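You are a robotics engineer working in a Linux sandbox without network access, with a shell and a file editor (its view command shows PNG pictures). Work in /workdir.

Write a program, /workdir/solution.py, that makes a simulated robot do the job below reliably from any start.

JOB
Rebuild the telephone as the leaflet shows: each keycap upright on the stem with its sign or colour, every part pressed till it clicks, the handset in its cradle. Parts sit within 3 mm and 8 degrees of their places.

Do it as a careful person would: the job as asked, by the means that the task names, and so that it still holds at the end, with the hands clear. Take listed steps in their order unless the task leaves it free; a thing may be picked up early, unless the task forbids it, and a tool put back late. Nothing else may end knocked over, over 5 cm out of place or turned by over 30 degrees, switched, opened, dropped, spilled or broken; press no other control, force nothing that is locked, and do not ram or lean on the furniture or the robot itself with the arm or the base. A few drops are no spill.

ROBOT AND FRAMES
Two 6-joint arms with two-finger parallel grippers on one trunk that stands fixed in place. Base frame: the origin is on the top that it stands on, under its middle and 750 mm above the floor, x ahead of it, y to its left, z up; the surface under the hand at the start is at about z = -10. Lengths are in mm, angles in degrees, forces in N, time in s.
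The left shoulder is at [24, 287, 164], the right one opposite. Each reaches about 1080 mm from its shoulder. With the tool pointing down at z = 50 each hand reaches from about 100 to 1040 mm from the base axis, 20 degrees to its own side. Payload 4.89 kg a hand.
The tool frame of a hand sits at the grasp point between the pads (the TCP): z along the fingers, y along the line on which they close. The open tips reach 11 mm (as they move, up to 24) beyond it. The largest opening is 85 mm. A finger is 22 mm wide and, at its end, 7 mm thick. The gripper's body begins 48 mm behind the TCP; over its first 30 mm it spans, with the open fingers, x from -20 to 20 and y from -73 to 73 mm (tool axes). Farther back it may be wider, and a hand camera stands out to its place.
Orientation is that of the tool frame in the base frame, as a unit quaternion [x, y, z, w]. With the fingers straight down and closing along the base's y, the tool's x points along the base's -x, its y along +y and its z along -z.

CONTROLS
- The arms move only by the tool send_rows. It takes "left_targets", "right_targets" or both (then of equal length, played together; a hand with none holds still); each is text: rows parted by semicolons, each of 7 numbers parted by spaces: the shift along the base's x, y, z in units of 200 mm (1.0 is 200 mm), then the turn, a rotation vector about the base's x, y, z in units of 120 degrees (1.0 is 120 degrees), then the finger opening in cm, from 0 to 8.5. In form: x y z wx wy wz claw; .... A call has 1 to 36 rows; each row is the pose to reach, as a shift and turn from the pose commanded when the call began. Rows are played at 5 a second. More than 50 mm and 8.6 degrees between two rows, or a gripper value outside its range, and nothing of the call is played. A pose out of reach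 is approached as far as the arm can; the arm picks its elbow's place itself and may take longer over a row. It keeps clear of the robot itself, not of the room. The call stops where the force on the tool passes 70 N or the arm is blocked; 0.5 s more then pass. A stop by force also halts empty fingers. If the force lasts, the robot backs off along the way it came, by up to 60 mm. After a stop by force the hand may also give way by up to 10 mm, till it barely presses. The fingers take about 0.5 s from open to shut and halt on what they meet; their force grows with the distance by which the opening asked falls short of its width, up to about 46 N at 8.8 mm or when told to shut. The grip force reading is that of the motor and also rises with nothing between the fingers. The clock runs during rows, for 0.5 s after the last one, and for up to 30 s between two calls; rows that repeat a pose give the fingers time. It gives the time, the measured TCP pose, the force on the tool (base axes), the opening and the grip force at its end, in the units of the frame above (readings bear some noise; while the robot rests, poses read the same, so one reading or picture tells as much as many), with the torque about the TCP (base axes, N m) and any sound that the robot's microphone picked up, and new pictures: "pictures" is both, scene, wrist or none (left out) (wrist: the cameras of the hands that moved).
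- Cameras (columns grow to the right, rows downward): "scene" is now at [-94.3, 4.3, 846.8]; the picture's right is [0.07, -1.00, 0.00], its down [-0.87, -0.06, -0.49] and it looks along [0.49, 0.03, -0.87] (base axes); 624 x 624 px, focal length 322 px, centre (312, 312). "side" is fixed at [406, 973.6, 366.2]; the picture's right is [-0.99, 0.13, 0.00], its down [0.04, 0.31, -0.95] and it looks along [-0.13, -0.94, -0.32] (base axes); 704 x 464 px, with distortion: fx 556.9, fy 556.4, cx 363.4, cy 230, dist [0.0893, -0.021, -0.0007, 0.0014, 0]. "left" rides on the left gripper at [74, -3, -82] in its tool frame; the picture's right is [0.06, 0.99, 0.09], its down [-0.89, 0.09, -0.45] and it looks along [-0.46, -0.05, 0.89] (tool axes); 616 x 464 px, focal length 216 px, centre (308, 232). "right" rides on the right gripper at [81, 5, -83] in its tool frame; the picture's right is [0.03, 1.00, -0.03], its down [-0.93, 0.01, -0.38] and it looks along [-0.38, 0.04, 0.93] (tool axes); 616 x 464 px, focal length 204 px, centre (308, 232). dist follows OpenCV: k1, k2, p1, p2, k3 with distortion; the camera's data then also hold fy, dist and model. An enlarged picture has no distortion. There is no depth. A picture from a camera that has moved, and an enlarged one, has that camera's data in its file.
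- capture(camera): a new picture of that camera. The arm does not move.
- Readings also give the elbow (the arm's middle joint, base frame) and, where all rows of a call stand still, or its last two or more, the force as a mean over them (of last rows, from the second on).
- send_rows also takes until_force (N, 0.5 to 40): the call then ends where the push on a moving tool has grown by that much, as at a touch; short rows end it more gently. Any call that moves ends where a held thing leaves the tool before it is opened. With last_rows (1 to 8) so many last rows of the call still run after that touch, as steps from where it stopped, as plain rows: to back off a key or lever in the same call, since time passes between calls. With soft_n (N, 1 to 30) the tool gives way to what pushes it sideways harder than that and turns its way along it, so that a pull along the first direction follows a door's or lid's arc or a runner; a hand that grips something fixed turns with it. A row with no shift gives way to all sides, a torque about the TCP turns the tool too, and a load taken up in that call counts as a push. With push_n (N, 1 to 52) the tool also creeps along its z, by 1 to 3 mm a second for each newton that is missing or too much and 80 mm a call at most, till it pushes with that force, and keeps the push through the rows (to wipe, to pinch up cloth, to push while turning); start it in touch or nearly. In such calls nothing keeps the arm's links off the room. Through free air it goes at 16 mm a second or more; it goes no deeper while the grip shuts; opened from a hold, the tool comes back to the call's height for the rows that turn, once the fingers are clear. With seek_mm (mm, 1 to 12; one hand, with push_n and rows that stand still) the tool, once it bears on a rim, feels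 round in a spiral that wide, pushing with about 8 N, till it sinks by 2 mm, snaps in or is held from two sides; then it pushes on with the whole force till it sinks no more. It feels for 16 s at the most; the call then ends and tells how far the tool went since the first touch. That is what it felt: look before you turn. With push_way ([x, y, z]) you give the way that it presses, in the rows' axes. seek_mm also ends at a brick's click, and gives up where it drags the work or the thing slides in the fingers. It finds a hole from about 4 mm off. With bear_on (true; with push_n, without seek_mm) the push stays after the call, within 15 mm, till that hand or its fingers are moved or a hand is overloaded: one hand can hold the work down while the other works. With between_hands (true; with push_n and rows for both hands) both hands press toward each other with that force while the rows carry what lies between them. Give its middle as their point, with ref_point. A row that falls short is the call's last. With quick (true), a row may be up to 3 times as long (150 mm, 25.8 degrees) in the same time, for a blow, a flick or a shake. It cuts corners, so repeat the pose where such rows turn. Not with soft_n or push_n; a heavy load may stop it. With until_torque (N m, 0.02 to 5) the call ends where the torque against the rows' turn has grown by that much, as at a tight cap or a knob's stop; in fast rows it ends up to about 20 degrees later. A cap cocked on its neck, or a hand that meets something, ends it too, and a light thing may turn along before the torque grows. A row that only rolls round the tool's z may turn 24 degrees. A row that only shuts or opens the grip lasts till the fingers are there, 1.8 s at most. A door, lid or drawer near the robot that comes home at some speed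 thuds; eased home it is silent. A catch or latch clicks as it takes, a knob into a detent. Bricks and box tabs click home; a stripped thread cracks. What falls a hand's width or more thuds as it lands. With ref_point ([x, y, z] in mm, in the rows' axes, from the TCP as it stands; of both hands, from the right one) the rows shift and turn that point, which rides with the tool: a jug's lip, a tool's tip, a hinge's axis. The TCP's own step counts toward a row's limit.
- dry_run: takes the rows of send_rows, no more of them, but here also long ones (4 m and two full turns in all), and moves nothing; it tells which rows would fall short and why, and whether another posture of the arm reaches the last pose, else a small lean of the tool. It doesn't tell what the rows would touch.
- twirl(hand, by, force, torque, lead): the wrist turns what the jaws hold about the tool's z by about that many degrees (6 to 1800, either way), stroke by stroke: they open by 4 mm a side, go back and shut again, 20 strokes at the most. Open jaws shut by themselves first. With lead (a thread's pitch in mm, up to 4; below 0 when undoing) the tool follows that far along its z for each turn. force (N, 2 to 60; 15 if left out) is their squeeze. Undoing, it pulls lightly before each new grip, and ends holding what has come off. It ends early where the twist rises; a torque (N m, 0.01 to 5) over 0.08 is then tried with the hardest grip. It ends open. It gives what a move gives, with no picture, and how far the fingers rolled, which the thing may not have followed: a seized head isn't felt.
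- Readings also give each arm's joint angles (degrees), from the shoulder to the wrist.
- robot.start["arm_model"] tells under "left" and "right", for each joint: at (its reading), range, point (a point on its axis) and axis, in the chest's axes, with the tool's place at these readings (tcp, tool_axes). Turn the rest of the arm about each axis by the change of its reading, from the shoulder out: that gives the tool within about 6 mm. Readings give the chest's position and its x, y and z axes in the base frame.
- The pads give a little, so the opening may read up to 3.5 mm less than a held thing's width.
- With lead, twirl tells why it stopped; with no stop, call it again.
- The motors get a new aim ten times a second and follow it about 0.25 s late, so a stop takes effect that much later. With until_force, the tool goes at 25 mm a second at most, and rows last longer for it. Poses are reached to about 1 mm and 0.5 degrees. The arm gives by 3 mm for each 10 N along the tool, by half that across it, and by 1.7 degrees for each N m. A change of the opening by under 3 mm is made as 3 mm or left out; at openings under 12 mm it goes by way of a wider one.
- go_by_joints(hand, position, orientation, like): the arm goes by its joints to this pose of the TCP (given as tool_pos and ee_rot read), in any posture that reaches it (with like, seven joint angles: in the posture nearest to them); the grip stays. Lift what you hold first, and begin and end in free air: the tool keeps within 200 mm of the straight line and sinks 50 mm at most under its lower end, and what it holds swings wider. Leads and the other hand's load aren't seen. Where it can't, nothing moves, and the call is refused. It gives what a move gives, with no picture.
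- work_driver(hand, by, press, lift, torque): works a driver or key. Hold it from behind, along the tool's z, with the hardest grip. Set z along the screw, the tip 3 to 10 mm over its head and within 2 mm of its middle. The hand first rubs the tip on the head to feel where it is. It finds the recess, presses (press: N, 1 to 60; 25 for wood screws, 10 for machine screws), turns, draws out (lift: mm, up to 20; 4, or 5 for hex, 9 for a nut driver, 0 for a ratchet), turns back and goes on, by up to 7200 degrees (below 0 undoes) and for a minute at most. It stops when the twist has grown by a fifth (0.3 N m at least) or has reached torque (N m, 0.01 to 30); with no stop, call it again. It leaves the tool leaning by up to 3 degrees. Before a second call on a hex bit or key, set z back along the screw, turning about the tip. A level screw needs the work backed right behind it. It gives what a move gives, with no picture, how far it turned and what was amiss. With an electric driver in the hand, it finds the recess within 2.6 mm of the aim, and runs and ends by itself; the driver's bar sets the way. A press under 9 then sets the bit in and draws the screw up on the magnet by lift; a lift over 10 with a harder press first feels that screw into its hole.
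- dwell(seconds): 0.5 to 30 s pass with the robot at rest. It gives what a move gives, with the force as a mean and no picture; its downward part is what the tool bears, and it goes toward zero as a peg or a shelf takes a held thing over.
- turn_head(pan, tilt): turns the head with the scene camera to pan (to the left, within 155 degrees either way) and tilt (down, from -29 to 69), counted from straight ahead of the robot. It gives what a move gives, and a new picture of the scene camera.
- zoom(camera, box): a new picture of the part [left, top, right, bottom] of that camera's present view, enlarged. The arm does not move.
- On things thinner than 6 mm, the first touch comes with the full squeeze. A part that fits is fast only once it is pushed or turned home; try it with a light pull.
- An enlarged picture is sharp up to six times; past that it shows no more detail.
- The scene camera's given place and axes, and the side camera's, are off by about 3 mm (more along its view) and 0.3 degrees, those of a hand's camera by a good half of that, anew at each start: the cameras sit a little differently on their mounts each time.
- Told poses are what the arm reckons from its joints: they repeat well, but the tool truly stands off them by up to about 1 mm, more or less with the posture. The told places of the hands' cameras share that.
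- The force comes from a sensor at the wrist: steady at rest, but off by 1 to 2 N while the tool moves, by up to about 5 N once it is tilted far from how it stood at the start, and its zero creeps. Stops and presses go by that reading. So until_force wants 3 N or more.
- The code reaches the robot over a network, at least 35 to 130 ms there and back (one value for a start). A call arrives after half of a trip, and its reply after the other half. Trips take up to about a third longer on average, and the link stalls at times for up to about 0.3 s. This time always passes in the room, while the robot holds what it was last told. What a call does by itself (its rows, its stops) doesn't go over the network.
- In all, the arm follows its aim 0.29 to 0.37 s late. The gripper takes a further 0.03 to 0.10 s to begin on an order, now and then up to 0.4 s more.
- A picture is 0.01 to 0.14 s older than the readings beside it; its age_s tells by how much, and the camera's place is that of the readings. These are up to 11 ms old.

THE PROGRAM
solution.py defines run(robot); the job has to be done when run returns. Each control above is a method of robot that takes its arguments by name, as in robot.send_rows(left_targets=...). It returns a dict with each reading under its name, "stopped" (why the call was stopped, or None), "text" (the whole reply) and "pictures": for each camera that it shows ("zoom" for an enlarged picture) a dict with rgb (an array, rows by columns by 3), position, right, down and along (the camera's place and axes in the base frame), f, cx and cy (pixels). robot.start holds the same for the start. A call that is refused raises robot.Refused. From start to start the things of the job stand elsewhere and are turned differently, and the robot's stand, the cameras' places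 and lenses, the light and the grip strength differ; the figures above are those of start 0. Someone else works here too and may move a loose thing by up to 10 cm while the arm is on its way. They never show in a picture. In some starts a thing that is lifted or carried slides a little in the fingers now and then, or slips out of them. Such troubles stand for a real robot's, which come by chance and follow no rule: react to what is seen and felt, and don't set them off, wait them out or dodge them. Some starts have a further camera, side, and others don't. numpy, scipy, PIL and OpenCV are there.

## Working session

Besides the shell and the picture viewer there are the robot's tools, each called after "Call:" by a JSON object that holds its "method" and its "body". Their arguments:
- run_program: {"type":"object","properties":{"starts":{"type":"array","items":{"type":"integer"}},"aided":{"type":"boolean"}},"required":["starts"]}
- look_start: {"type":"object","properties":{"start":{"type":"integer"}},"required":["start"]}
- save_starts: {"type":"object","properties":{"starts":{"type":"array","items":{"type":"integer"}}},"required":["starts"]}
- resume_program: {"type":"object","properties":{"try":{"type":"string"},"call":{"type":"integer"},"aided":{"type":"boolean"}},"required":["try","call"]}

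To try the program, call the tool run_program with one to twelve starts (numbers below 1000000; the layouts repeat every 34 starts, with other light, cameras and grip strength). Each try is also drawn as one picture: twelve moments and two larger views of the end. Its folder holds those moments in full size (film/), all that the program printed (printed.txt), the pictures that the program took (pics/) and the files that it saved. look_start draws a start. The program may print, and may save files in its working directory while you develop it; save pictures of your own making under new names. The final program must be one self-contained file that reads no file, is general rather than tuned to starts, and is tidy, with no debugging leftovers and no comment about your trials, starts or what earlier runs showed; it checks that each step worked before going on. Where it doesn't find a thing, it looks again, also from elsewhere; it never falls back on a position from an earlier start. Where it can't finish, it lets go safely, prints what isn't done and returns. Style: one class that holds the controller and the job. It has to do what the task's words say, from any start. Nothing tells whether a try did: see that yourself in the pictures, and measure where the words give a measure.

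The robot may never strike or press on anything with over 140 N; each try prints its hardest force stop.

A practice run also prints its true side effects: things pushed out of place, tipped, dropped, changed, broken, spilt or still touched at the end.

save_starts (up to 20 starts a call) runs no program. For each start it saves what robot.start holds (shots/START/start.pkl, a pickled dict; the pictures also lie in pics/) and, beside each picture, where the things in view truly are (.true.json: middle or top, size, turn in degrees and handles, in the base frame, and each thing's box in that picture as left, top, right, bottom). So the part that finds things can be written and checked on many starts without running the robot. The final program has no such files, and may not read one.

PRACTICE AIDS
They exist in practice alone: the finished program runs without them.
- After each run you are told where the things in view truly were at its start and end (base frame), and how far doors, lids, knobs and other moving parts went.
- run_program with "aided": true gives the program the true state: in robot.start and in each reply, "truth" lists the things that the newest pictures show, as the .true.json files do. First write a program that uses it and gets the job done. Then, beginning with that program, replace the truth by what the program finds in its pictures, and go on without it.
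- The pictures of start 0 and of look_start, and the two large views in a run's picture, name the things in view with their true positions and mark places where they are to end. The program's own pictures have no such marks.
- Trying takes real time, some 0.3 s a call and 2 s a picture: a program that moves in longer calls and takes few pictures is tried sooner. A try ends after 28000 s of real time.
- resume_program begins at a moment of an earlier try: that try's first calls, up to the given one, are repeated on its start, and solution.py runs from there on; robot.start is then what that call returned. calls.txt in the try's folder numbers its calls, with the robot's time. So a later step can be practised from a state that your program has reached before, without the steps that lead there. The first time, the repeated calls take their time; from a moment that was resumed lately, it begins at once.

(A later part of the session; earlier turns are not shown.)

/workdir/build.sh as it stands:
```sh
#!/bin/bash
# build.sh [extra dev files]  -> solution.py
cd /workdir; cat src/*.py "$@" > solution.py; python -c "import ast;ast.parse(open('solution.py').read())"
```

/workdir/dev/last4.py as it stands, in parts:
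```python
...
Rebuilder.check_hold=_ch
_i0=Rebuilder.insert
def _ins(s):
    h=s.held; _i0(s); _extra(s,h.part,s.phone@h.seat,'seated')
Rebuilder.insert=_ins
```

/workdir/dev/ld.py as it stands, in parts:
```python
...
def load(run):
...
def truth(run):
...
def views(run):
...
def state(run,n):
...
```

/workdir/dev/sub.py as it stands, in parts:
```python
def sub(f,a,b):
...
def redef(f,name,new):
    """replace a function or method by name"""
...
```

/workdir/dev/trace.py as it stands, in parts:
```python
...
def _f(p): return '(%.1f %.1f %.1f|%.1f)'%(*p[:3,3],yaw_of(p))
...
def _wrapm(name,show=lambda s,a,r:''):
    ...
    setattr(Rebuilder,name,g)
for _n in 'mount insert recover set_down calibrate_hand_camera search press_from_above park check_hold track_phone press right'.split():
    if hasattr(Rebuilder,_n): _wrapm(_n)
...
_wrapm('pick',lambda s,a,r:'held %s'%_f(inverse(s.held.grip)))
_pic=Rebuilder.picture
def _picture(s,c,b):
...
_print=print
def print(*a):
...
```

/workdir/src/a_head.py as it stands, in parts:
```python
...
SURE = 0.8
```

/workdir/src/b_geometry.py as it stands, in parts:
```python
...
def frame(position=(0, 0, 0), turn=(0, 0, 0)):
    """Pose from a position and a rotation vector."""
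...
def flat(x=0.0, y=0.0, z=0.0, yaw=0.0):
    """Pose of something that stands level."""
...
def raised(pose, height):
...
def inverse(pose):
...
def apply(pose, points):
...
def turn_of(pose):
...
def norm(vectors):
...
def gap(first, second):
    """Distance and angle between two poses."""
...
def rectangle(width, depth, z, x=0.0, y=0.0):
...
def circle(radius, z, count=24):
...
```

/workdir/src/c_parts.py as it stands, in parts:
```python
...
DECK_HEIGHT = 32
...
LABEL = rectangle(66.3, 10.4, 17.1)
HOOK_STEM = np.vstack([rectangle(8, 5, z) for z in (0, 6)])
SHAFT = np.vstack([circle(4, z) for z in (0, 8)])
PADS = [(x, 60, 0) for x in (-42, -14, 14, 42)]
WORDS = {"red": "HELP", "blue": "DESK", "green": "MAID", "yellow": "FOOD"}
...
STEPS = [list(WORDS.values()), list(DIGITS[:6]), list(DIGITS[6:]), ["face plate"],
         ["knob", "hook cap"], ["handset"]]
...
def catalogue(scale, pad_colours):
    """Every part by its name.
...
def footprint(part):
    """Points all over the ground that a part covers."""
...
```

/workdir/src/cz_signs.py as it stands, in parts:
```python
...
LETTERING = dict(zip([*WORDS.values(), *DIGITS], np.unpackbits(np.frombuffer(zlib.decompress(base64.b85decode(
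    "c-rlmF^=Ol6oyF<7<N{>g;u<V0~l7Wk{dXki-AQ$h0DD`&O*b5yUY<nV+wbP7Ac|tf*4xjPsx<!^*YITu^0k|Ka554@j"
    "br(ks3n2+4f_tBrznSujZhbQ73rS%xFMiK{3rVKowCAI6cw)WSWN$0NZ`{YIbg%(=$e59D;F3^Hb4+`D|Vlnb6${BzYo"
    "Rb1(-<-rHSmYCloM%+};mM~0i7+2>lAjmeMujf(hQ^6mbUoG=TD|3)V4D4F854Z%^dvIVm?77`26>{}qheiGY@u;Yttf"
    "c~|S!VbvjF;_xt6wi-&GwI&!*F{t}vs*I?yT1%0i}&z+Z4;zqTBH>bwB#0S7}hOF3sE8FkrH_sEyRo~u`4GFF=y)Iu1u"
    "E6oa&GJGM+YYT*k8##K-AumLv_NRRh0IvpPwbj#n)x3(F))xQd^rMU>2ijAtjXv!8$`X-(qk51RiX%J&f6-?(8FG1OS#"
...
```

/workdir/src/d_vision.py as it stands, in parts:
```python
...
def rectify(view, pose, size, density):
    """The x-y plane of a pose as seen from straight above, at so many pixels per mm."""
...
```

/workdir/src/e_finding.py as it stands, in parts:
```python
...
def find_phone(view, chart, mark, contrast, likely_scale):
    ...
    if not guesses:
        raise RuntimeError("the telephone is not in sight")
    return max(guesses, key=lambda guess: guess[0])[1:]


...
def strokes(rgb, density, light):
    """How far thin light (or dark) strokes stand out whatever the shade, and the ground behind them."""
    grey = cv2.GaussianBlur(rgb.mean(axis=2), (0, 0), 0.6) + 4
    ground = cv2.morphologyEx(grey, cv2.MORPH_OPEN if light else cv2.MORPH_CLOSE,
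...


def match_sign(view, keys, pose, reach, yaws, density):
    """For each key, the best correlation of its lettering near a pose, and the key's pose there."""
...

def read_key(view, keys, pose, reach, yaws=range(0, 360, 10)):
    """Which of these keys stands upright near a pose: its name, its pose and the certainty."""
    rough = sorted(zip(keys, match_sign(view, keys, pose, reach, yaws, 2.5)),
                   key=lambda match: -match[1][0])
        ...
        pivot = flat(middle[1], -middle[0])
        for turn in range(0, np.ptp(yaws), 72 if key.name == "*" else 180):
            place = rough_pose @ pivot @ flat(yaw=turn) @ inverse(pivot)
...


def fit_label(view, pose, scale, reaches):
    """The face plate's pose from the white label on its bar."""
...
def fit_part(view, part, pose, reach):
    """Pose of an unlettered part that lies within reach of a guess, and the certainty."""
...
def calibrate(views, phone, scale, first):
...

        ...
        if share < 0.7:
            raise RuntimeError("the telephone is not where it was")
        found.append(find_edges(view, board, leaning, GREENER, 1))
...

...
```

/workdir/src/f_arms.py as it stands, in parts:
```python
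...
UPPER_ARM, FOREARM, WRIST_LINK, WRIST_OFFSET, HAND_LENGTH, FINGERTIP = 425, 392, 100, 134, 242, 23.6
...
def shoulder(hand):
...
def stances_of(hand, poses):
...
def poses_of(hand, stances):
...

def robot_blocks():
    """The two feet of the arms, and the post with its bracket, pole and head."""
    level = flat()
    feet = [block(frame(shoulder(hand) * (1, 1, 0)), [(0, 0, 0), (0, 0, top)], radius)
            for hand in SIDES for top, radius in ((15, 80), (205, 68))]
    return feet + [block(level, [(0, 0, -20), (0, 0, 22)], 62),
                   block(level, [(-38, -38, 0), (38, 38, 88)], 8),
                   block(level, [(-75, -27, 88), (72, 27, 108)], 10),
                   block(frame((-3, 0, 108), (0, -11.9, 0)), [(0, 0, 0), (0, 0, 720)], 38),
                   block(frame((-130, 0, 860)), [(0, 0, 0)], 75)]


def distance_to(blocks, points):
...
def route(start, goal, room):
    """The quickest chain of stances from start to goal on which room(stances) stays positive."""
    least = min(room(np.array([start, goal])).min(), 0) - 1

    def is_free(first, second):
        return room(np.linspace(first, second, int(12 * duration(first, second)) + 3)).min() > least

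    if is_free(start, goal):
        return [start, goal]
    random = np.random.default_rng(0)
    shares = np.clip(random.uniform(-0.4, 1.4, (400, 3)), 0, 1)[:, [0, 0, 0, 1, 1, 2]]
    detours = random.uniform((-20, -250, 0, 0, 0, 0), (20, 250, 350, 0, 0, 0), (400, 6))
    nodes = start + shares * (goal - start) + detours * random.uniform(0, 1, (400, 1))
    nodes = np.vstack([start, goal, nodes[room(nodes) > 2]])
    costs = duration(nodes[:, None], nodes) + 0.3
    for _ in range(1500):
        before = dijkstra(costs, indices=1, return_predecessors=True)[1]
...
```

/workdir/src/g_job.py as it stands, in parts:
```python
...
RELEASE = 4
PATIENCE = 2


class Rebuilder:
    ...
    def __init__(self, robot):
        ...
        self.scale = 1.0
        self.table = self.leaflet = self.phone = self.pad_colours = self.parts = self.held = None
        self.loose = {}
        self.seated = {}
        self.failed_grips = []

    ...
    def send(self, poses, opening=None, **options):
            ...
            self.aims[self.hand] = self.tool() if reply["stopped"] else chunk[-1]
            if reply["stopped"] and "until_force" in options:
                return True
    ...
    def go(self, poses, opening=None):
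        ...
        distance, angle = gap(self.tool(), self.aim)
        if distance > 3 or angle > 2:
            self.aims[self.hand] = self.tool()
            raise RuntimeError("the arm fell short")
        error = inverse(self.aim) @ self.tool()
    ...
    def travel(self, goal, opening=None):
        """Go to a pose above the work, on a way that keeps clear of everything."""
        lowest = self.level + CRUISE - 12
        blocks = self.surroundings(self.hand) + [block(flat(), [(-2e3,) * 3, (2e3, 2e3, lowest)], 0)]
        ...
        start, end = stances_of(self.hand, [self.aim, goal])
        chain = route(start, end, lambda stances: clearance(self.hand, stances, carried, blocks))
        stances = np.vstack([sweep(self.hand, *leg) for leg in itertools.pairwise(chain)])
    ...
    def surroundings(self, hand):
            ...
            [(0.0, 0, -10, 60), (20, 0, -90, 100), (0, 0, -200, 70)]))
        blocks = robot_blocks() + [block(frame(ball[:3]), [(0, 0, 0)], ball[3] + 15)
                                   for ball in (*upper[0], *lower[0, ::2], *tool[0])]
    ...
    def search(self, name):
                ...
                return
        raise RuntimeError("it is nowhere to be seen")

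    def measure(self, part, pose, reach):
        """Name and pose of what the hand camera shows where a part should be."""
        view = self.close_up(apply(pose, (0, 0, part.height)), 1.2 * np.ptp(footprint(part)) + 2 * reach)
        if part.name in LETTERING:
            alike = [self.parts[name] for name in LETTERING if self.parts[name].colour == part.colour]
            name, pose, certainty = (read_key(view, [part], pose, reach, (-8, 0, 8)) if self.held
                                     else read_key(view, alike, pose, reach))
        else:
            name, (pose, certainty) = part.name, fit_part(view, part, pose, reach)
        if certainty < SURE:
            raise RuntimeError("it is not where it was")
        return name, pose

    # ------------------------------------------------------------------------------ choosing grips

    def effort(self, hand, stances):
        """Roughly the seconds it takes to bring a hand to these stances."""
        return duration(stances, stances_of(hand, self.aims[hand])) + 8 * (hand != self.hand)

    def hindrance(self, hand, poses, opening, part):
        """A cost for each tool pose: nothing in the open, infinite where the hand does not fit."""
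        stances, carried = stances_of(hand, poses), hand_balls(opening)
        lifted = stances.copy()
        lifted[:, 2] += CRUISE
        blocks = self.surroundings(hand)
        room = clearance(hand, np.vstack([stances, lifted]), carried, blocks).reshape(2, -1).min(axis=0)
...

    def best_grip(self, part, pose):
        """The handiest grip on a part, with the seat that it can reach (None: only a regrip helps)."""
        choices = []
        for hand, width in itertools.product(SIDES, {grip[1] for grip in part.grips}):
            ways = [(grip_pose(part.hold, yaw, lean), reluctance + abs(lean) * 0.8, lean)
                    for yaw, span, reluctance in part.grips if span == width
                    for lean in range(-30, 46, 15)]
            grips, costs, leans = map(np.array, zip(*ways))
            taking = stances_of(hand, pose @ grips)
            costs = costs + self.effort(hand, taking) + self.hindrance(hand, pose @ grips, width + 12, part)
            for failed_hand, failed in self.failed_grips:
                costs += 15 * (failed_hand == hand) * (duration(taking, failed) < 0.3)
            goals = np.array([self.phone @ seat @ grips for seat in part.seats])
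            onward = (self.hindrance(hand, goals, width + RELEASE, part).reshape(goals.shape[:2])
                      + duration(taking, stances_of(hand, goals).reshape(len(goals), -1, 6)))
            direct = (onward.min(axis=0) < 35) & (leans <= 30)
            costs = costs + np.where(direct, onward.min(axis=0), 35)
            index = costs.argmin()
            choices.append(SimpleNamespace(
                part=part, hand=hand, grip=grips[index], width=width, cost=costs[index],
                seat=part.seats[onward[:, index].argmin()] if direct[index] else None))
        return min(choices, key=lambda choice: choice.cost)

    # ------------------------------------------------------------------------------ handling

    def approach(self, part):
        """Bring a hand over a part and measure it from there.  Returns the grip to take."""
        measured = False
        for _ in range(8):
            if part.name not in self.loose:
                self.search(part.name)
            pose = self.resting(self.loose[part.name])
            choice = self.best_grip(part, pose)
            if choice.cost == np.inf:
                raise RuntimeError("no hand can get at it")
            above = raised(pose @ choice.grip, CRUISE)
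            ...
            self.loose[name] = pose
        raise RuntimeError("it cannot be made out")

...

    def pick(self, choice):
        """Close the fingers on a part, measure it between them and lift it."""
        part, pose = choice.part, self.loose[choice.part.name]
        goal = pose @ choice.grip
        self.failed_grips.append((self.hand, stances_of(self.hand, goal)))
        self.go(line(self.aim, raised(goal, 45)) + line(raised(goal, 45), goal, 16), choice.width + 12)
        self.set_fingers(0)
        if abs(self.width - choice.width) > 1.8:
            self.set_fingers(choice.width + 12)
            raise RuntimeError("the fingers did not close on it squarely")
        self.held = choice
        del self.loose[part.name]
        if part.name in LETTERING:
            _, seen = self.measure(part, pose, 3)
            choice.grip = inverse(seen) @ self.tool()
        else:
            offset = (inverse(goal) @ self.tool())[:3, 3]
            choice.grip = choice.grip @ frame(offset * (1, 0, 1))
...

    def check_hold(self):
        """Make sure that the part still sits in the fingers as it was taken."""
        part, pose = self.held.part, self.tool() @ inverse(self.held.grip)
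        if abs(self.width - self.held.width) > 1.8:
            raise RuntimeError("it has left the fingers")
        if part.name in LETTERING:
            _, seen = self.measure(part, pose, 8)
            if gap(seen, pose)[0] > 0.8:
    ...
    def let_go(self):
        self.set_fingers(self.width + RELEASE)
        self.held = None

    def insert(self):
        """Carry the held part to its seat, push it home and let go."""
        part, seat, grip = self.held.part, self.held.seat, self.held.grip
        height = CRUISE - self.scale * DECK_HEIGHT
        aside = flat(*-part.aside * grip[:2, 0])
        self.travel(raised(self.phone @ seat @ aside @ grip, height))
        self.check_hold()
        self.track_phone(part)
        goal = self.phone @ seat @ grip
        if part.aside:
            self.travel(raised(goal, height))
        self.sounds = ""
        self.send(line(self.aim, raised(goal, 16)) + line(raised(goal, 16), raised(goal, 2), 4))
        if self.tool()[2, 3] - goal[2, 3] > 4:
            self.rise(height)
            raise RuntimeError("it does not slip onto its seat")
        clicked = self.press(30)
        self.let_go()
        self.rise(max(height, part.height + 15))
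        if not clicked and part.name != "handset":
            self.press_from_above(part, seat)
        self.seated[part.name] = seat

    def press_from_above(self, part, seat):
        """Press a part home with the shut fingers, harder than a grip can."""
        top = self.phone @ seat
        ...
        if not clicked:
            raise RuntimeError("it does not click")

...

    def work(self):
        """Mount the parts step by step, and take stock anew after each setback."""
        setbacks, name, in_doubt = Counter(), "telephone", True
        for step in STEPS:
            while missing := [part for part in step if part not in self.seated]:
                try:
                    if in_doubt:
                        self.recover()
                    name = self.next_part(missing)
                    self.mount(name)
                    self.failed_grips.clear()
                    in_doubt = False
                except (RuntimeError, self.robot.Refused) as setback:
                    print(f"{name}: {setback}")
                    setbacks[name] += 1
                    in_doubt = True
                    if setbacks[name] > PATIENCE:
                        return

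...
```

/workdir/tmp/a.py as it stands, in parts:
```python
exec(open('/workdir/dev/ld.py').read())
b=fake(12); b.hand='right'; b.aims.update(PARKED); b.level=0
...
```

```bash
cd /workdir && python - <<'E'
exec(open('/workdir/dev/ld.py').read())
import re
O=pickle.load(open('runs/013_start5/probe.pkl','rb'))
for k in ('post','own','other'):
    L=[o for o in O if o['kind']==k]; print(k,len(L),Counter(re.sub(r'[\d.]+','N',o['text'])[:130] for o in L).most_common(4))
print([o['text'] for o in O if o['kind']=='other'][0])
E
```

```text
post 220 [('every row is in reach', 122), ("right hand would fall short: row N, N, N, N, N, N, N, N, N, N (row N: the arm would meet the robot's body; short by N mm and N deg", 7), ("left hand would fall short: row N (row N: the arm would meet the robot's body; short by N mm and N degrees; no clear posture reach", 6), ("left hand would fall short: row N, N, N, N, N, N, N, N, N, N (row N: the arm would meet the robot's body; short by N mm and N degr", 5)]
own 120 [('right hand would fall short: row N, N, N, N, N, N, N, N, N, N, N, N, N, N, N, N, N, N, N, N, N, N (row N: the arm would meet the r', 12), ('left hand would fall short: row N, N, N, N, N, N, N, N, N, N, N, N, N, N, N, N, N, N, N, N, N, N, N (row N: the arm would meet the', 11), ('left hand would fall short: row N, N, N, N, N, N, N, N, N, N, N, N, N, N, N, N, N, N, N, N, N, N (row N: the arm would meet the ro', 9), ("right hand would fall short: row N, N, N, N, N, N, N, N, N, N, N, N, N, N, N, N, N, N, N (row N: the arm would meet the robot's bo", 9)]
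other 160 [('left hand would fall short: row N, N, N, N, N, N, N, N, N, N, N, N, N, N, N, N, N, N, N, N (row N: the arm would meet the other ar', 9), ('right hand would fall short: row N, N, N, N, N, N, N, N, N, N, N, N, N, N, N, N, N, N, N (row N: the arm would meet the other arm;', 9), ('left hand would fall short: row N, N, N, N, N, N, N, N, N, N, N, N, N, N, N, N, N, N, N, N, N, N, N (row N: the arm would meet the', 7), ('right hand would fall short: row N, N, N, N, N, N, N, N, N, N, N, N, N, N, N, N, N, N (row N: the arm would meet the other arm; sh', 7)]
left hand would fall short: row 12, 13, 14, 15, 16, 17, 18, 19, 20, 21, 22, 23, 24, 25, 26, 27, 28, 29, 30, 31, 32, 33, 34, 35 (row 12: the arm would meet the robot's body; short by 3.0 mm and 0.0 degrees; no clear posture reaches the last pose from here)
```

```bash
cd /workdir && cat > dev/t_probe.py <<'E'
exec(open('/workdir/dev/ld.py').read())
import re
from collections import defaultdict
O=pickle.load(open('runs/013_start5/probe.pkl','rb')); b=state('013_start5',526); c=hand_balls(28)
R=defaultdict(list)
for o in O:
    m=re.search(r'\(row (\d+): ([^;]*);',o['text']); st=stances_of(o['hand'],o['P']); B=b.surroundings(o['hand'])
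    k=int(m[1])-4 if m else 31
    if k<0: R['early'].append(0); continue
    u,l,t,res=arm_balls(o['hand'],st[k:k+1],c); balls=np.hstack([u[:,3:],l,t])[0]
    D=np.array([distance_to([q],balls[:,:3])-balls[:,3] for q in B]); own=clearance(o['hand'],st[k:k+1],c,[])[0]
    i,j=np.unravel_index(D.argmin(),D.shape); j-=22
    ball='arm' if j<0 else 'body%d'%((j-44)//2) if j>=44 else ['tip','link','palm','palm','back','cam'][np.searchsorted([12,18,19,20,21],j%22,side='right')]
    key=(o['kind'],m[2][-12:] if m else 'free')+(('self','') if own<D.min() else (str(min(i,9)),ball))
    R[key].append(min(own,D.min())); o['k']=k; o['why']=key[1]
for k in sorted(R,key=str): print(' '.join(k),len(R[k]),np.percentile(R[k],[0,25,50,75,100]).round())
E
python dev/t_probe.py
```

```text
other robot's body 0 link 1 [21. 21. 21. 21. 21.]
other robot's body 0 tip 7 [ 3.  7. 24. 25. 27.]
other robot's body 1 arm 1 [-4. -4. -4. -4. -4.]
other robot's body 1 back 5 [-0.  4.  6. 17. 18.]
other robot's body 1 cam 6 [-18.  -5.   1.   6.  13.]
other robot's body 1 link 1 [12. 12. 12. 12. 12.]
other robot's body 1 palm 7 [-5.  1.  4. 12. 23.]
other robot's body 2 link 1 [15. 15. 15. 15. 15.]
other robot's body 2 tip 9 [-3. -0.  4. 21. 25.]
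other robot's body 3 arm 1 [-5. -5. -5. -5. -5.]
other robot's body 3 back 2 [ 9.  9. 10. 10. 11.]
other robot's body 3 cam 9 [-18. -13.  -1.   4.   5.]
other robot's body 3 link 2 [ 8. 10. 12. 13. 15.]
other robot's body 3 palm 12 [-4. 14. 16. 19. 22.]
other robot's body 3 tip 1 [27. 27. 27. 27. 27.]
other robot's body 7 arm 8 [-3. -1.  6. 14. 23.]
other robot's body self  4 [16. 16. 18. 21. 28.]
other he other arm 1 arm 2 [-7. -6. -6. -5. -4.]
other he other arm 1 back 15 [-7. -5. -3. -1.  5.]
other he other arm 1 body1 1 [-10. -10. -10. -10. -10.]
other he other arm 1 cam 15 [-25. -20.  -9.  -5.   1.]
other he other arm 1 palm 9 [-3.  1.  2.  5.  5.]
other he other arm 3 arm 1 [-21. -21. -21. -21. -21.]
other he other arm 3 back 10 [-6. -4. -2. -1.  5.]
other he other arm 3 body1 1 [-2. -2. -2. -2. -2.]
other he other arm 3 cam 11 [-21. -14.  -8.  -5.  -3.]
other he other arm 3 palm 10 [-3. -1.  1.  6. 28.]
other he other arm 9 arm 1 [-20. -20. -20. -20. -20.]
other he other arm 9 body2 2 [-29. -25. -22. -18. -14.]
other he shoulder) self  5 [15. 15. 15. 23. 27.]
own robot's body 0 tip 4 [-10.  -3.   4.  12.  23.]
own robot's body 1 arm 26 [-3. -1.  3.  6.  7.]
own robot's body 1 link 2 [17. 19. 21. 23. 25.]
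own robot's body 2 tip 3 [-7. -5. -4. -3. -2.]
own robot's body 3 arm 19 [-4. -3.  4.  4.  6.]
own robot's body 3 link 1 [16. 16. 16. 16. 16.]
own robot's body 7 arm 1 [-16. -16. -16. -16. -16.]
own robot's body 9 arm 10 [-33. -26. -21. -17.   3.]
own robot's body self  50 [-23. -11.  -6.   1.  27.]
own he shoulder) 1 arm 3 [23. 23. 24. 25. 26.]
own he shoulder) self  1 [22. 22. 22. 22. 22.]
post robot's body 4 link 3 [-16. -14. -13. -12. -11.]
post robot's body 4 palm 1 [-11. -11. -11. -11. -11.]
post robot's body 4 tip 16 [-26. -24. -23. -20.  -8.]
post robot's body 5 link 8 [-27. -21. -18. -12.  -9.]
post robot's body 5 palm 6 [-31. -26. -24. -17. -13.]
post robot's body 5 tip 3 [-23. -20. -17. -13. -10.]
post robot's body 6 back 1 [-31. -31. -31. -31. -31.]
post robot's body 6 link 10 [-35. -27. -25. -16. -13.]
post robot's body 6 palm 10 [-32. -31. -27. -16. -13.]
post robot's body 7 arm 22 [-35. -27. -17. -14.  -9.]
post robot's body 7 back 3 [-31. -30. -30. -29. -29.]
post robot's body 7 body2 2 [-24. -24. -23. -22. -22.]
post robot's body 7 cam 4 [-36. -36. -35. -33. -30.]
post robot's body 7 palm 3 [-31. -31. -30. -29. -29.]
post free 5 tip 1 [-18. -18. -18. -18. -18.]
post free 6 arm 1 [1. 1. 1. 1. 1.]
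post free 6 back 8 [-38. -33. -32. -29. -15.]
post free 6 body0 11 [-38. -27. -26. -23. -20.]
post free 6 body1 1 [-25. -25. -25. -25. -25.]
post free 6 cam 13 [-46. -45. -23. -21. -11.]
post free 6 link 32 [-34. -31. -27. -25. -18.]
post free 6 palm 33 [-39. -34. -34. -27. -15.]
post free 6 tip 1 [-14. -14. -14. -14. -14.]
post free 7 arm 9 [-35. -31. -31. -30. -23.]
post free 7 cam 10 [-44. -35. -20. -11.  -9.]
post free 7 link 1 [-25. -25. -25. -25. -25.]
post free 7 palm 1 [-28. -28. -28. -28. -28.]
post he shoulder) 7 arm 4 [17. 18. 20. 23. 27.]
post he shoulder) self  2 [17. 18. 20. 21. 22.]
```

```bash
cd /workdir && cat > dev/t_probe2.py <<'E'
exec(open('/workdir/dev/ld.py').read())
import re
O=pickle.load(open('runs/013_start5/probe.pkl','rb')); c=hand_balls(28)
Bd={'foot':[],'post':[]}
for o in O:
    m=re.search(r'\(row (\d+): ([^;]*); short by ([\d.]+) mm and ([\d.]+)',o['text']); st=stances_of(o['hand'],o['P'])
    if not m or 'body' not in m[2]: continue
    k=int(m[1])-4-float(m[3])/2.5
    if k<0 or float(m[4])>1: continue
    s=st[int(k)]+(k%1)*(st[int(k)+1]-st[int(k)])
    u,l,t,res=arm_balls(o['hand'],s[None],c); balls=np.hstack([l,t])[0]
    if o['kind']!='post':
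        side=np.sign(o['P'][-1][1,3]); balls=(balls-(60,420*side,0,0))*(1,side,1,1)
    Bd['post' if o['kind']=='post' else 'foot'].append((o['kind'],balls))
def box(b,h,z): q=np.stack([abs(b[...,0])-h[0],abs(b[...,1])-h[1],b[...,2]-z],-1); return norm(np.maximum(q,0))+np.minimum(q.max(-1),0)-b[...,3]
def cyl(b,r,z): q=np.stack([norm(b[...,:2])-r,b[...,2]-z],-1); return norm(np.maximum(q,0))+np.minimum(q.max(-1),0)-b[...,3]
X=np.array([b for k,b in Bd['foot'] if k=='other'])
for name,f,x0 in (('box+cyl',lambda x:np.minimum(box(X,x[:2],x[2]),cyl(X,x[3],x[4])).min(1)-x[5],[90,90,5,65,60,10]),('box+box',lambda x:np.minimum(box(X,x[:2],x[2]),box(X,(x[3],x[3]),x[4])).min(1)-x[5],[90,90,5,55,60,10]),('cyl+cyl',lambda x:np.minimum(cyl(X,x[0],x[2]),cyl(X,x[3],x[4])).min(1)-x[5],[90,90,5,55,60,10])):
    r=least_squares(f,x0,loss='cauchy',f_scale=3); print(name,r.x,np.percentile(r.fun,[5,25,50,75,95]))
# low tips
for b in X:
    t=b[17:][[0,4,8,22,26,30]]
    if t[:,2].min()<20 and cyl(b,0,300).min()>85: print(t[norm(t[:,:2]).argmin(),:3].round(),end=' ')
X=np.array([b for k,b in Bd['post']]); print()
def pole(x):
    T=frame((x[3],0,108),(0,-11.9,0)); b=X.copy(); b[...,:3]=apply(inverse(T),X[...,:3]); return box(b,x[4:6],900)
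f=lambda x:np.minimum(cyl(X,x[0],x[1]),pole(x)).min(1)
r=least_squares(f,[45,20,0,0,15,15],loss='cauchy',f_scale=3); print(r.x,np.percentile(r.fun,[5,25,50,75,95]))
D=cyl(X,0,110); j=D.argmin(1); P=X[np.arange(len(X)),j]
print([(int(z),int(d)) for z,d in sorted(zip(P[:,2],D.min(1))) if d<60])
E
python dev/t_probe2.py
```

```text
box+cyl [118.42  96.03 -16.68  74.19  76.42  15.37] [-6.92 -1.09  0.18  4.85 15.66]
box+box [200.29 139.46 -87.18   0.66  65.6   85.73] [-4.85 -0.56 -0.08  0.65 15.44]
cyl+cyl [ 92.85  90.   -22.85  66.26  69.66  25.42] [-9.05 -2.17  0.22  3.87 14.74]
[  30. -145.    2.] [ 59. -72.  13.] [ 50. -79.  10.] [120. -54.   3.] [  73. -121.    4.] [116.   2.  13.] [ 96. -97.   3.] [182. -52.   2.] [  85. -104.   10.] [134.  60.   2.] [143.   9.   3.] [156.  42.   2.] [ 111. -102.    2.] [ 67. -64.  10.] [  71. -116.    3.] [ 59. -94.   6.] [ 56. -78.  10.] [ 46. -77.  13.] [154.  54.   2.] [  92. -140.    2.] [  59. -118.    3.] [137.  -9.   3.] [  -1. -121.   13.] [142.  45.   2.] [  95. -140.    2.] [  20. -132.    3.] 
[  45.05   64.56 -126.81    7.8    -4.91   29.06] [-8.98 -2.49 -0.04  2.66 10.22]
[(9, 43), (9, 43), (13, 43), (13, 47), (13, 44), (13, 41), (13, 42), (13, 40), (13, 41), (13, 48), (15, 42), (15, 42), (40, 50), (41, 55), (41, 55), (41, 55), (45, 55), (45, 55), (45, 55), (49, 44), (49, 47), (49, 44), (52, 47), (52, 46), (60, 47), (60, 46), (60, 49), (67, 45), (67, 43), (69, 41), (70, 37), (70, 36), (70, 32), (73, 34), (73, 34), (77, 33), (77, 35), (79, 39), (82, 30), (82, 27), (82, 44), (83, 49), (83, 52), (83, 51), (87, 39), (87, 42), (87, 21), (88, 35), (88, 25), (91, 24), (91, 24), (91, 36), (99, 43), (101, 40), (101, 40), (101, 25), (101, 40), (115, 34), (116, 11), (123, 12), (123, 33), (123, 40), (128, 42), (133, 19), (133, 20), (139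, 39), (149, 33), (149, 32), (153, 26), (163, 53), (171, 37), (171, 45), (187, 50), (187, 51), (193, 50)]
```

```bash
cd /workdir && cat > dev/probe.py <<'E'

def _main(b):
    import re
    b.clear_view(); b.survey(); hand='right'; b.take_hand(hand)
    home=poses_of(hand,np.array([[55,720,200,0,0,0.]]))[0]
    b.travel(home,28); out=[]
    def probe(P,w):
        s0=stances_of(hand,b.aim)[0]; st=stances_of(hand,P)
        way=list(poses_of(hand,np.linspace(s0,st[0],5)[1:4]))+list(P)
        rows=[[*(p[:3,3]-b.aim[:3,3])/200,*turn_of(p@inverse(b.aim))/120,w/10] for p in way]
        t=b.robot.dry_run(**{hand+'_targets':';'.join(' '.join('%.5f'%x for x in row) for row in rows)})['text']
        m=re.search(r'\(row (\d+): ([^;]*);',t)
        return (int(m[1])-4,m[2][-4:]) if m else (32,'free')
    for w in (28,0,60):
      b.set_fingers(w)
      for lean in (0,15,30,45,60) if w==28 else (0,30):
        line_=[]
        for (x,y) in [(92,-81),(81,-90),(100,-100),(110,-110),(120,-120),(111,-4),(120,0),(130,0),(140,0),(39,-108),(0,-120),(0,-130),(0,-140)]:
            yaw=np.degrees(np.arctan2(y,x)); g=grip_pose(0,yaw,lean)
            P=np.array([flat(60+x,420+y,z)@g for z in np.arange(20,-12,-1.)])
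            k,why=probe(P,w); line_.append('%3d%s'%(21-k,why[0]))
        _print(w,'%2d'%lean,*line_)
E
./build.sh dev/trace.py dev/probe.py; python - <<'E'
exec(open('/workdir/dev/ld.py').read())
print([(s,truth('start%d'%s)['telephone']['foot_top_z'][0]) for s in (0,1,2,6,11,19)])
E
```

```text
[(0, -10.0), (1, -7.0), (2, -4.0), (6, -3.0), (11, -8.0), (19, -1.0)]
```

Call:
{"method": "run_program", "body": {"starts": [2], "aided": true}}

```text
start 2: the program ran to its end; ended at 38 s after 144 calls; force stops 0; side effects: none; picture: runs/014_start2/film.png
truly, at the start (base frame, mm): telephone base middle [303.0, 148.0, 15.0], turned -92.0 degrees; washed handset middle [264.0, 585.0, 12.0], turned 135.0 degrees; one keycap middle [322.0, 383.0, 2.0], turned -46.0 degrees; two keycap middle [435.0, -100.0, 2.0], turned 133.0 degrees; three keycap middle [122.0, 116.0, 2.0], turned -45.0 degrees; four keycap middle [199.0, -111.0, 2.0], turned -64.0 degrees; five keycap middle [110.0, 285.0, 2.0], turned -55.0 degrees; six keycap middle [152.0, 339.0, 2.0], turned -111.0 degrees; seven keycap middle [305.0, -65.0, 2.0], turned -98.0 degrees; eight keycap middle [67.0, 159.0, 2.0], turned 158.0 degrees; nine keycap middle [196.0, 426.0, 2.0], turned 82.0 degrees; star keycap middle [34.0, -97.0, 2.0], turned -63.0 degrees; zero keycap middle [266.0, 396.0, 2.0], turned 119.0 degrees; hash keycap middle [436.0, -322.0, 2.0], turned 104.0 degrees; help keycap middle [318.0, 448.0, 2.0], turned 15.0 degrees; reception keycap middle [424.0, 290.0, 2.0], turned -86.0 degrees
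truly, at the end (base frame, mm): telephone base middle [303.0, 148.0, 15.0], turned -92.0 degrees; washed handset middle [264.0, 585.0, 12.0], turned 135.0 degrees; one keycap middle [322.0, 383.0, 2.0], turned -46.0 degrees; two keycap middle [435.0, -100.0, 2.0], turned 133.0 degrees; three keycap middle [122.0, 116.0, 2.0], turned -45.0 degrees; four keycap middle [199.0, -111.0, 2.0], turned -64.0 degrees; five keycap middle [110.0, 285.0, 2.0], turned -55.0 degrees; six keycap middle [152.0, 339.0, 2.0], turned -111.0 degrees; seven keycap middle [305.0, -65.0, 2.0], turned -98.0 degrees; eight keycap middle [67.0, 159.0, 2.0], turned 158.0 degrees; nine keycap middle [196.0, 426.0, 2.0], turned 82.0 degrees; star keycap middle [34.0, -97.0, 2.0], turned -63.0 degrees; zero keycap middle [266.0, 396.0, 2.0], turned 119.0 degrees; hash keycap middle [436.0, -322.0, 2.0], turned 104.0 degrees; help keycap middle [318.0, 448.0, 2.0], turned 15.0 degrees; reception keycap middle [424.0, 290.0, 2.0], turned -86.0 degrees
28  0  21   21   21   21   21   21   21   21   21   22   22   22   22 
28 15  21   21   13  -11f -11f  21   21   21    4   21   22   21   21 
28 30 -11f -11f -11f -11f -11f  21b -11f -11f -11f -11f -11f -11f -11f
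28 45 -11f -11f -11f -11f -11f  21b -11f -11f -11f  21b  21b  21b  21b
28 60 -11f -11f -11f -11f -11f  21b  21d  21d  21d  21b  21b  21b  21b
0  0  21   21   21   21   21   21   21   21   21   22   22   22   22 
0 30 -11f -11f -11f -11f -11f  21b -11f -11f -11f -11f -11f -11f -11f
60  0  21   21   21   21   21   21   21   21   21   22   22   22   22 
60 30 -11f -11f -11f -11f -11f -11f -11f -11f -11f -11f -11f -11f -11f
seated 0 t=36 real=47 cpu=4
```

```bash
cd /workdir && python - <<'E'
exec(open('/workdir/dev/ld.py').read())
import re
O=pickle.load(open('runs/013_start5/probe.pkl','rb')); c=hand_balls(28)
for o in O:
    m=re.search(r'\(row (\d+): ([^;]*);',o['text'])
    if m and 'shoulder' in m[2] and int(m[1])>=4:
        st=stances_of(o['hand'],o['P'])[int(m[1])-4:][:1]; print(m[2][:60],st.round(),arm_balls(o['hand'],st,c)[3].round())
def blot(view,key,pose,order):
    top = rectify(view, raised(pose, key.height), (14.4 * key.scale, 10.4 * key.scale), 2.5 / key.scale)
    ink, ground = strokes(top, 2.5, key.colour not in ("neutral", "yellow"))
    S=np.polynomial.polynomial.polyvander2d(*np.indices(ground.shape).reshape(2,-1),(order,order))
    S=S[:,[i*(order+1)+j for i in range(order+1) for j in range(order+1) if i+j<=order]]
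    l=np.log(ground).ravel(); return np.std(l-S@np.linalg.lstsq(S,l)[0]),ink.max()
R=[]
for r in ('012_start12','012_start0','012_start5','012_start3'):
    V=views(r); log=open(f'runs/{r}/log.txt').read()
    for i,name,x,y,z,a,s in re.findall(r'pic (\d+) #\d+\n +read_key (\S+) \((\S+) (\S+) (\S+)\|(\S+)\) (\S+)',log):
        v=V[int(i)]; k=catalogue(v.scale,list(WORDS))[name]; p=flat(*map(float,(x,y,z,a)))
        sc=match_sign(v,[k],p,0.6,[0],5)[0][0]
        if float(s)<0.9: print(r[4:],i,name,bool(v.held),s,'%.2f'%sc,np.array([blot(v,k,p,1)[0],*blot(v,k,p,2)]).round(3).tolist())
E
```

```text
joint 6 at its end (1 is at the shoulder) [[ -70.  488.   87.  -26.   15. -152.]] [19.]
joint 6 at its end (1 is at the shoulder) [[ -66.  572.   23.   25.  -17. -149.]] [22.]
joint 6 at its end (1 is at the shoulder) [[ -78.  595.   23.    0.   -0. -143.]] [28.]
joint 6 at its end (1 is at the shoulder) [[ -72.  532.   55.  -13.    8. -148.]] [23.]
joint 6 at its end (1 is at the shoulder) [[ -69.  502.   23.  -13.    7. -152.]] [19.]
joint 6 at its end (1 is at the shoulder) [[ 53. 237.  23.   0.   0. 107.]] [30.]
joint 6 at its end (1 is at the shoulder) [[ 75. 211.  55.   0.   0. 101.]] [33.]
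joint 6 at its end (1 is at the shoulder) [[ 69. 217.  55.   2.  15.  97.]] [34.]
joint 6 at its end (1 is at the shoulder) [[ -76.  643.   23.  -14.    6. -156.]] [15.]
joint 6 at its end (1 is at the shoulder) [[ 69. 522.  23.   0.   0. 154.]] [17.]
joint 6 at its end (1 is at the shoulder) [[ -28.  178.   87.    0.   -0. -149.]] [22.]
joint 6 at its end (1 is at the shoulder) [[ 75. 670.  23.   0.   0. 148.]] [23.]
joint 6 at its end (1 is at the shoulder) [[ 77. 642.  23.   0.   0. 156.]] [15.]
joint 6 at its end (1 is at the shoulder) [[ 76. 682.  23.  14.   6. 156.]] [15.]
joint 6 at its end (1 is at the shoulder) [[ 72. 698.  87. -12.  -9. 144.]] [27.]
start12 11 DESK True 0.863 0.93 [0.077, 0.042, 1.196]
start12 16 MAID True 0.791 0.96 [0.125, 0.076, 1.714]
start12 19 MAID True 0.805 0.96 [0.116, 0.072, 1.878]
start12 77 # True 0.870 0.96 [0.087, 0.048, 0.666]
start0 12 HELP True 0.842 0.96 [0.099, 0.059, 1.774]
start0 16 FOOD True 0.866 0.89 [0.055, 0.039, 0.415]
start0 20 DESK True 0.845 0.96 [0.097, 0.054, 1.589]
start0 24 MAID True 0.875 0.97 [0.089, 0.045, 1.792]
start5 11 DESK True 0.786 0.95 [0.12, 0.055, 0.929]
start5 14 DESK True 0.877 0.94 [0.07, 0.037, 1.701]
start5 17 HELP True 0.831 0.91 [0.081, 0.037, 1.714]
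start5 18 HELP True 0.889 0.95 [0.071, 0.044, 1.838]
start3 11 FOOD True 0.877 0.91 [0.06, 0.038, 0.481]
start3 12 FOOD True 0.470 0.49 [0.063, 0.034, 0.6]
start3 14 FOOD True 0.750 0.76 [0.051, 0.036, 0.422]
start3 16 HELP True 0.835 0.94 [0.096, 0.054, 1.706]
start3 17 HELP True 0.796 0.96 [0.121, 0.067, 1.438]
start3 19 HELP True 0.714 0.94 [0.153, 0.094, 1.261]
```

```bash
cd /workdir && python - <<'E_'
exec(open('dev/sub.py').read())
sub(C,"""HOOK_STEM = np.vstack([rectangle(8, 5, z) for z in (0, 6)])
SHAFT = np.vstack([circle(4, z) for z in (0, 8)])""","""HOOK_STEM = np.vstack([rectangle(8, 5, 0), rectangle(8, 5, 4.8), rectangle(6, 3, 6)])
SHAFT = np.vstack([circle(4, 0), circle(4, 4.8), circle(3, 6)])""")
sub(E,"grey = cv2.GaussianBlur(rgb.mean(axis=2), (0, 0), 0.6) + 4","grey = cv2.GaussianBlur(rgb[..., :3 if light else 2].mean(axis=2), (0, 0), 0.6) + 4")
redef(F,'robot_blocks','''
def robot_blocks():
    """The two feet of the arms, and the post with its bracket, pole and head."""
    level = flat()
    feet = [block(frame(shoulder(hand) * (1, 1, 0)), [(0, 0, 0), (0, 0, top)], radius)
            for hand in SIDES for top, radius in ((66, 88), (205, 72))]
    return feet + [block(level, [(0, 0, -20), (0, 0, 22)], 54),
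                   block(level, [(-34, -34, 0), (34, 34, 88)], 8),
                   block(level, [(-75, -27, 88), (72, 27, 108)], 3),
                   block(frame((-3, 0, 108), (0, -11.9, 0)), [(0, 0, 0), (0, 0, 720)], 32),
                   block(frame((-130, 0, 860)), [(0, 0, 0)], 75)]
''')
sub(F,'''    """The quickest chain of stances from start to goal on which room(stances) stays positive."""
    least = min(room(np.array([start, goal])).min(), 0) - 1

    def is_free(first, second):
        return room(np.linspace(first, second, int(12 * duration(first, second)) + 3)).min() > least
''','''    """The quickest chain of stances from start to goal on which room(stances) stays positive.

    Near an end that lacks room itself, the way may lack as much.
    """
    ends = np.array([start, goal])
    lacks = 2 - room(ends)

    def spare(stances):
        excused = lacks - 15 * np.maximum(duration(stances[:, None], ends) - 0.5, 0)
        return room(stances) + excused.max(axis=1, initial=0)

    def is_free(first, second):
        return spare(np.linspace(first, second, int(12 * duration(first, second)) + 3)).min() > 0
''')
sub(F,"nodes[room(nodes) > 2]","nodes[spare(nodes) > 2]")
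sub(F,"range(1500)","range(600)")
sub(G,"lowest = self.level + CRUISE - 12","lowest = self.level + CRUISE - 12 - BERTH")
sub(G,"lambda stances: clearance(self.hand, stances, carried, blocks))","lambda stances: clearance(self.hand, stances, carried, blocks) - BERTH)")
sub(G,"PATIENCE = 2\n","BERTH = 12\nPATIENCE = 4\n")
sub(G,"self.failed_grips = []","self.bad_stances = []\n        self.map_in_doubt = True")
sub(G,'''        if distance > 3 or angle > 2:
            self.aims''','''        if distance > 3 or angle > 2:
            self.shun(self.aim)
            self.aims''')
redef(G,'hindrance','''
    def shun(self, pose):
        """Note a tool pose at which a step did not work, so that another is tried next."""
        self.bad_stances.append((self.hand, stances_of(self.hand, pose)))

    def hindrance(self, hand, poses, opening, part):
        """A cost for each tool pose: nothing in the open, infinite where the hand does not fit."""
        stances, carried = stances_of(hand, poses), hand_balls(opening)
        both = np.vstack([stances, stances + (0, 0, CRUISE, 0, 0, 0)])
        room = clearance(hand, both, carried, self.surroundings(hand)).reshape(2, -1).min(axis=0)
        fits = (room > 0) & (clearance(hand, stances, carried, self.work_blocks(part.name)) > 0)
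        failures = sum(duration(stances, bad) < 0.35 for owner, bad in self.bad_stances if owner == hand)
        return np.where(fits, np.maximum(20 - room, 0) + 20 * failures, np.inf)
''')
redef(G,'best_grip','''
    def best_grip(self, part, pose):
        """The handiest grip on a part, with the seat that it can reach (None: only a regrip helps)."""
        choices = []
        for hand, width in itertools.product(SIDES, {grip[1] for grip in part.grips}):
            ways = [(grip_pose(part.hold, yaw, lean), reluctance + abs(lean) * 0.8, lean)
                    for yaw, span, reluctance in part.grips if span == width
                    for lean in range(-30, 46, 15)]
            grips, costs, leans = map(np.array, zip(*ways))
            taking = stances_of(hand, pose @ grips)
            costs = costs + self.effort(hand, taking) + self.hindrance(hand, pose @ grips, width + 12, part)
            goals = np.array([self.phone @ seat @ grips for seat in part.seats])
            onward = (self.hindrance(hand, goals, width + RELEASE, part).reshape(goals.shape[:2])
                      + duration(taking, stances_of(hand, goals).reshape(len(goals), -1, 6)))
            direct = (onward.min(axis=0) < 35) & (leans <= 30)
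            costs = costs + np.where(direct, onward.min(axis=0), 35)
            index = costs.argmin()
            choices.append(SimpleNamespace(
                part=part, hand=hand, grip=grips[index], width=width, play=1.8, cost=costs[index],
                seat=part.seats[onward[:, index].argmin()] if direct[index] else None))
        if part.colour != "dark" and min(choice.cost for choice in choices) > 90:
            choices += [self.rough_grip(hand, part, pose) for hand in SIDES]
        return min(choices, key=lambda choice: choice.cost)

    def rough_grip(self, hand, part, pose):
        """A grip across a small part's corners, or off its middle, to fetch it out of a tight spot."""
        ways = [(flat(yaw=yaw) @ flat(np.clip(lean / 5, -6, 6)) @ grip_pose(part.hold, 0, lean), abs(lean))
                for yaw in range(0, 360, 15) for lean in range(-30, 61, 15)]
        grips, leans = map(np.array, zip(*ways))
        width = norm(np.ptp(footprint(part), axis=0)) - 4
        costs = (70 + 0.4 * leans + self.effort(hand, stances_of(hand, pose @ grips))
                 + self.hindrance(hand, pose @ grips, width + 12, part))
        return SimpleNamespace(part=part, hand=hand, grip=grips[costs.argmin()], width=width,
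                               play=width / 2, cost=costs.min(), seat=None)
''')
redef(G,'measure','''
    def measure(self, part, pose, reach):
        """Name and pose of what the hand camera shows where a part should be."""
        view = self.close_up(apply(pose, (0, 0, part.height)), 1.2 * np.ptp(footprint(part)) + 2 * reach)
        if part.name in LETTERING:
            alike = [self.parts[name] for name in LETTERING if self.parts[name].colour == part.colour]
            name, pose, certainty = read_key(view, alike, pose, reach)
        else:
            name, (pose, certainty) = part.name, fit_part(view, part, pose, reach)
        if certainty < SURE:
            raise LookupError("it is not where it was")
        return name, pose

    def seen_grip(self):
        """The tool's pose on the held part, as its lettering or label shows it."""
        part, pose = self.held.part, self.tool() @ inverse(self.held.grip)
        top, certainty = apply(pose, (0, 0, part.height)), 1.0
        if part.name in LETTERING:
            (certainty, pose), = match_sign(self.close_up(top, 0), [part], pose, 4, np.arange(-2, 2.1, 0.5), 5)
        elif part.name == "face plate":
            pose, certainty = fit_label(self.close_up(top, 100), pose, self.scale, (4, 1.5, 0.8))
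        if certainty < 0.65:
            raise RuntimeError("it has slid in the fingers")
        return inverse(pose) @ self.tool()
''')
redef(G,'pick','''
    def pick(self, choice):
        """Close the fingers on a part, measure it between them and lift it."""
        goal = self.loose[choice.part.name] @ choice.grip
        self.go(line(self.aim, raised(goal, 45)) + line(raised(goal, 45), goal, 16), choice.width + 12)
        self.set_fingers(0)
        if abs(self.width - choice.width) > choice.play:
            self.shun(goal)
            self.set_fingers(choice.width + 12)
            raise LookupError("the fingers did not close on it squarely")
        self.held, choice.width = choice, self.width
        del self.loose[choice.part.name]
        choice.grip = choice.grip @ frame((inverse(goal) @ self.tool())[:3, 3] * (1, 0, 1))
        if choice.seat is not None:
            choice.grip = self.seen_grip()
        self.rise(CRUISE)
''')
redef(G,'check_hold','''
    def check_hold(self):
        """Make sure that the part is still in the fingers."""
        if self.width < 4:
            self.held = None
            raise LookupError("it has slipped out of the fingers")
''')
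redef(G,'insert','''
    def insert(self):
        """Carry the held part to its seat, push it home and let go."""
        part, seat, grip = self.held.part, self.held.seat, self.held.grip
        height = CRUISE - self.scale * DECK_HEIGHT
        aside = flat(*-part.aside * grip[:2, 0])
        self.travel(raised(self.phone @ seat @ aside @ grip, height))
        if gap(self.seen_grip(), grip)[0] > 0.8 or abs(self.width - self.held.width) > 1.2:
            raise RuntimeError("it has slid in the fingers")
        self.track_phone(part)
        goal = self.phone @ seat @ grip
        if part.aside:
            self.travel(raised(goal, height))
        self.sounds = ""
        self.send(line(self.aim, raised(goal, 16)) + line(raised(goal, 16), raised(goal, 2), 4))
        clicked = self.press(30)
        if not clicked and self.tool()[2, 3] - goal[2, 3] > 3:
            self.shun(goal)
            raise RuntimeError("it does not slip onto its seat")
        self.let_go()
        self.rise(max(height, part.height + 15))
        if not clicked and part.name != "handset":
            self.press_from_above(part, seat)
        self.seated[part.name] = seat
''')
sub(G,'''            if reply["stopped"] and "until_force" in options:''','''            if self.held and self.width < 4:
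                self.held = None
                raise LookupError("it has slipped out of the fingers")
            if reply["stopped"] and "until_force" in options:''')
redef(G,'check_hold','')
sub(G,'''        self.set_fingers(self.width + RELEASE)
        self.held = None''','''        self.held = None
        self.set_fingers(self.width + RELEASE)''')
sub(G,'raise RuntimeError("it does not click")','raise LookupError("it does not click")')
sub(G,'raise RuntimeError("the telephone is not where it was")','raise LookupError("the telephone is not where it was")')
sub(G,'raise RuntimeError("it is nowhere to be seen")','raise LookupError("it is nowhere to be seen")')
sub(G,'raise RuntimeError("it cannot be made out")','raise LookupError("it cannot be made out")')
sub(E,'raise RuntimeError("the telephone is not where it was")','raise LookupError("the telephone is not where it was")')
sub(E,'raise RuntimeError("the telephone is not in sight")','raise LookupError("the telephone is not in sight")')
redef(G,'recover','''
    def take_stock(self):
        """Free the hand, look at everything if in doubt, and calibrate what is not calibrated yet."""
        short = self.level + CRUISE + FINGERTIP - self.aim[2, 3]
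        if short > 0:
            self.rise(short + 5)
        if self.held:
            self.set_down()
        if self.map_in_doubt:
            self.survey()
            self.map_in_doubt = False
        for hand in sorted(SIDES, key=lambda hand: -SIDES[hand] * self.phone[1, 3]):
            if hand not in self.corrections:
                self.take_hand(hand)
                self.calibrate_hand_camera()
''')
redef(G,'work','''
    def work(self):
        """Mount the parts step by step, and take stock anew after each setback."""
        setbacks, name = Counter(), "telephone"
        for step in STEPS:
            while missing := [part for part in step if part not in self.seated]:
                try:
                    self.take_stock()
                    name = self.next_part(missing)
                    self.mount(name)
                    self.bad_stances.clear()
                except (LookupError, RuntimeError, self.robot.Refused) as setback:
                    print(f"{name}: {setback}")
                    self.map_in_doubt |= isinstance(setback, LookupError)
                    setbacks[name] += 1
                    if setbacks[name] > PATIENCE:
                        return
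''')
sub(E,"def read_key(view, keys, pose, reach, yaws=range(0, 360, 10)):","def read_key(view, keys, pose, reach):")
sub(E,"match_sign(view, keys, pose, reach, yaws, 2.5)","match_sign(view, keys, pose, reach, range(0, 360, 10), 2.5)")
sub(E,"range(0, np.ptp(yaws), 72","range(0, 360, 72")
sub('dev/trace.py',"'mount insert recover set_down","'mount insert set_down")
sub('dev/trace.py',"_pic=Rebuilder.picture","_wrapm('seen_grip',lambda s,a,r:'%s d%.1f'%(_f(inverse(r)),gap(r,s.held.grip)[0]))\n_pic=Rebuilder.picture")
open('dev/last4.py','w').write('''
_i0=Rebuilder.insert
def _ins(s):
    h=s.held; _i0(s)
    if h.part.name not in LETTERING: s._in='seated'; s.close_up(apply(s.phone@h.seat,(0,0,h.part.height)),1.2*np.ptp(footprint(h.part))+30)
Rebuilder.insert=_ins
''')
E_
./build.sh dev/trace.py dev/last4.py
```

```text
(no output)
```

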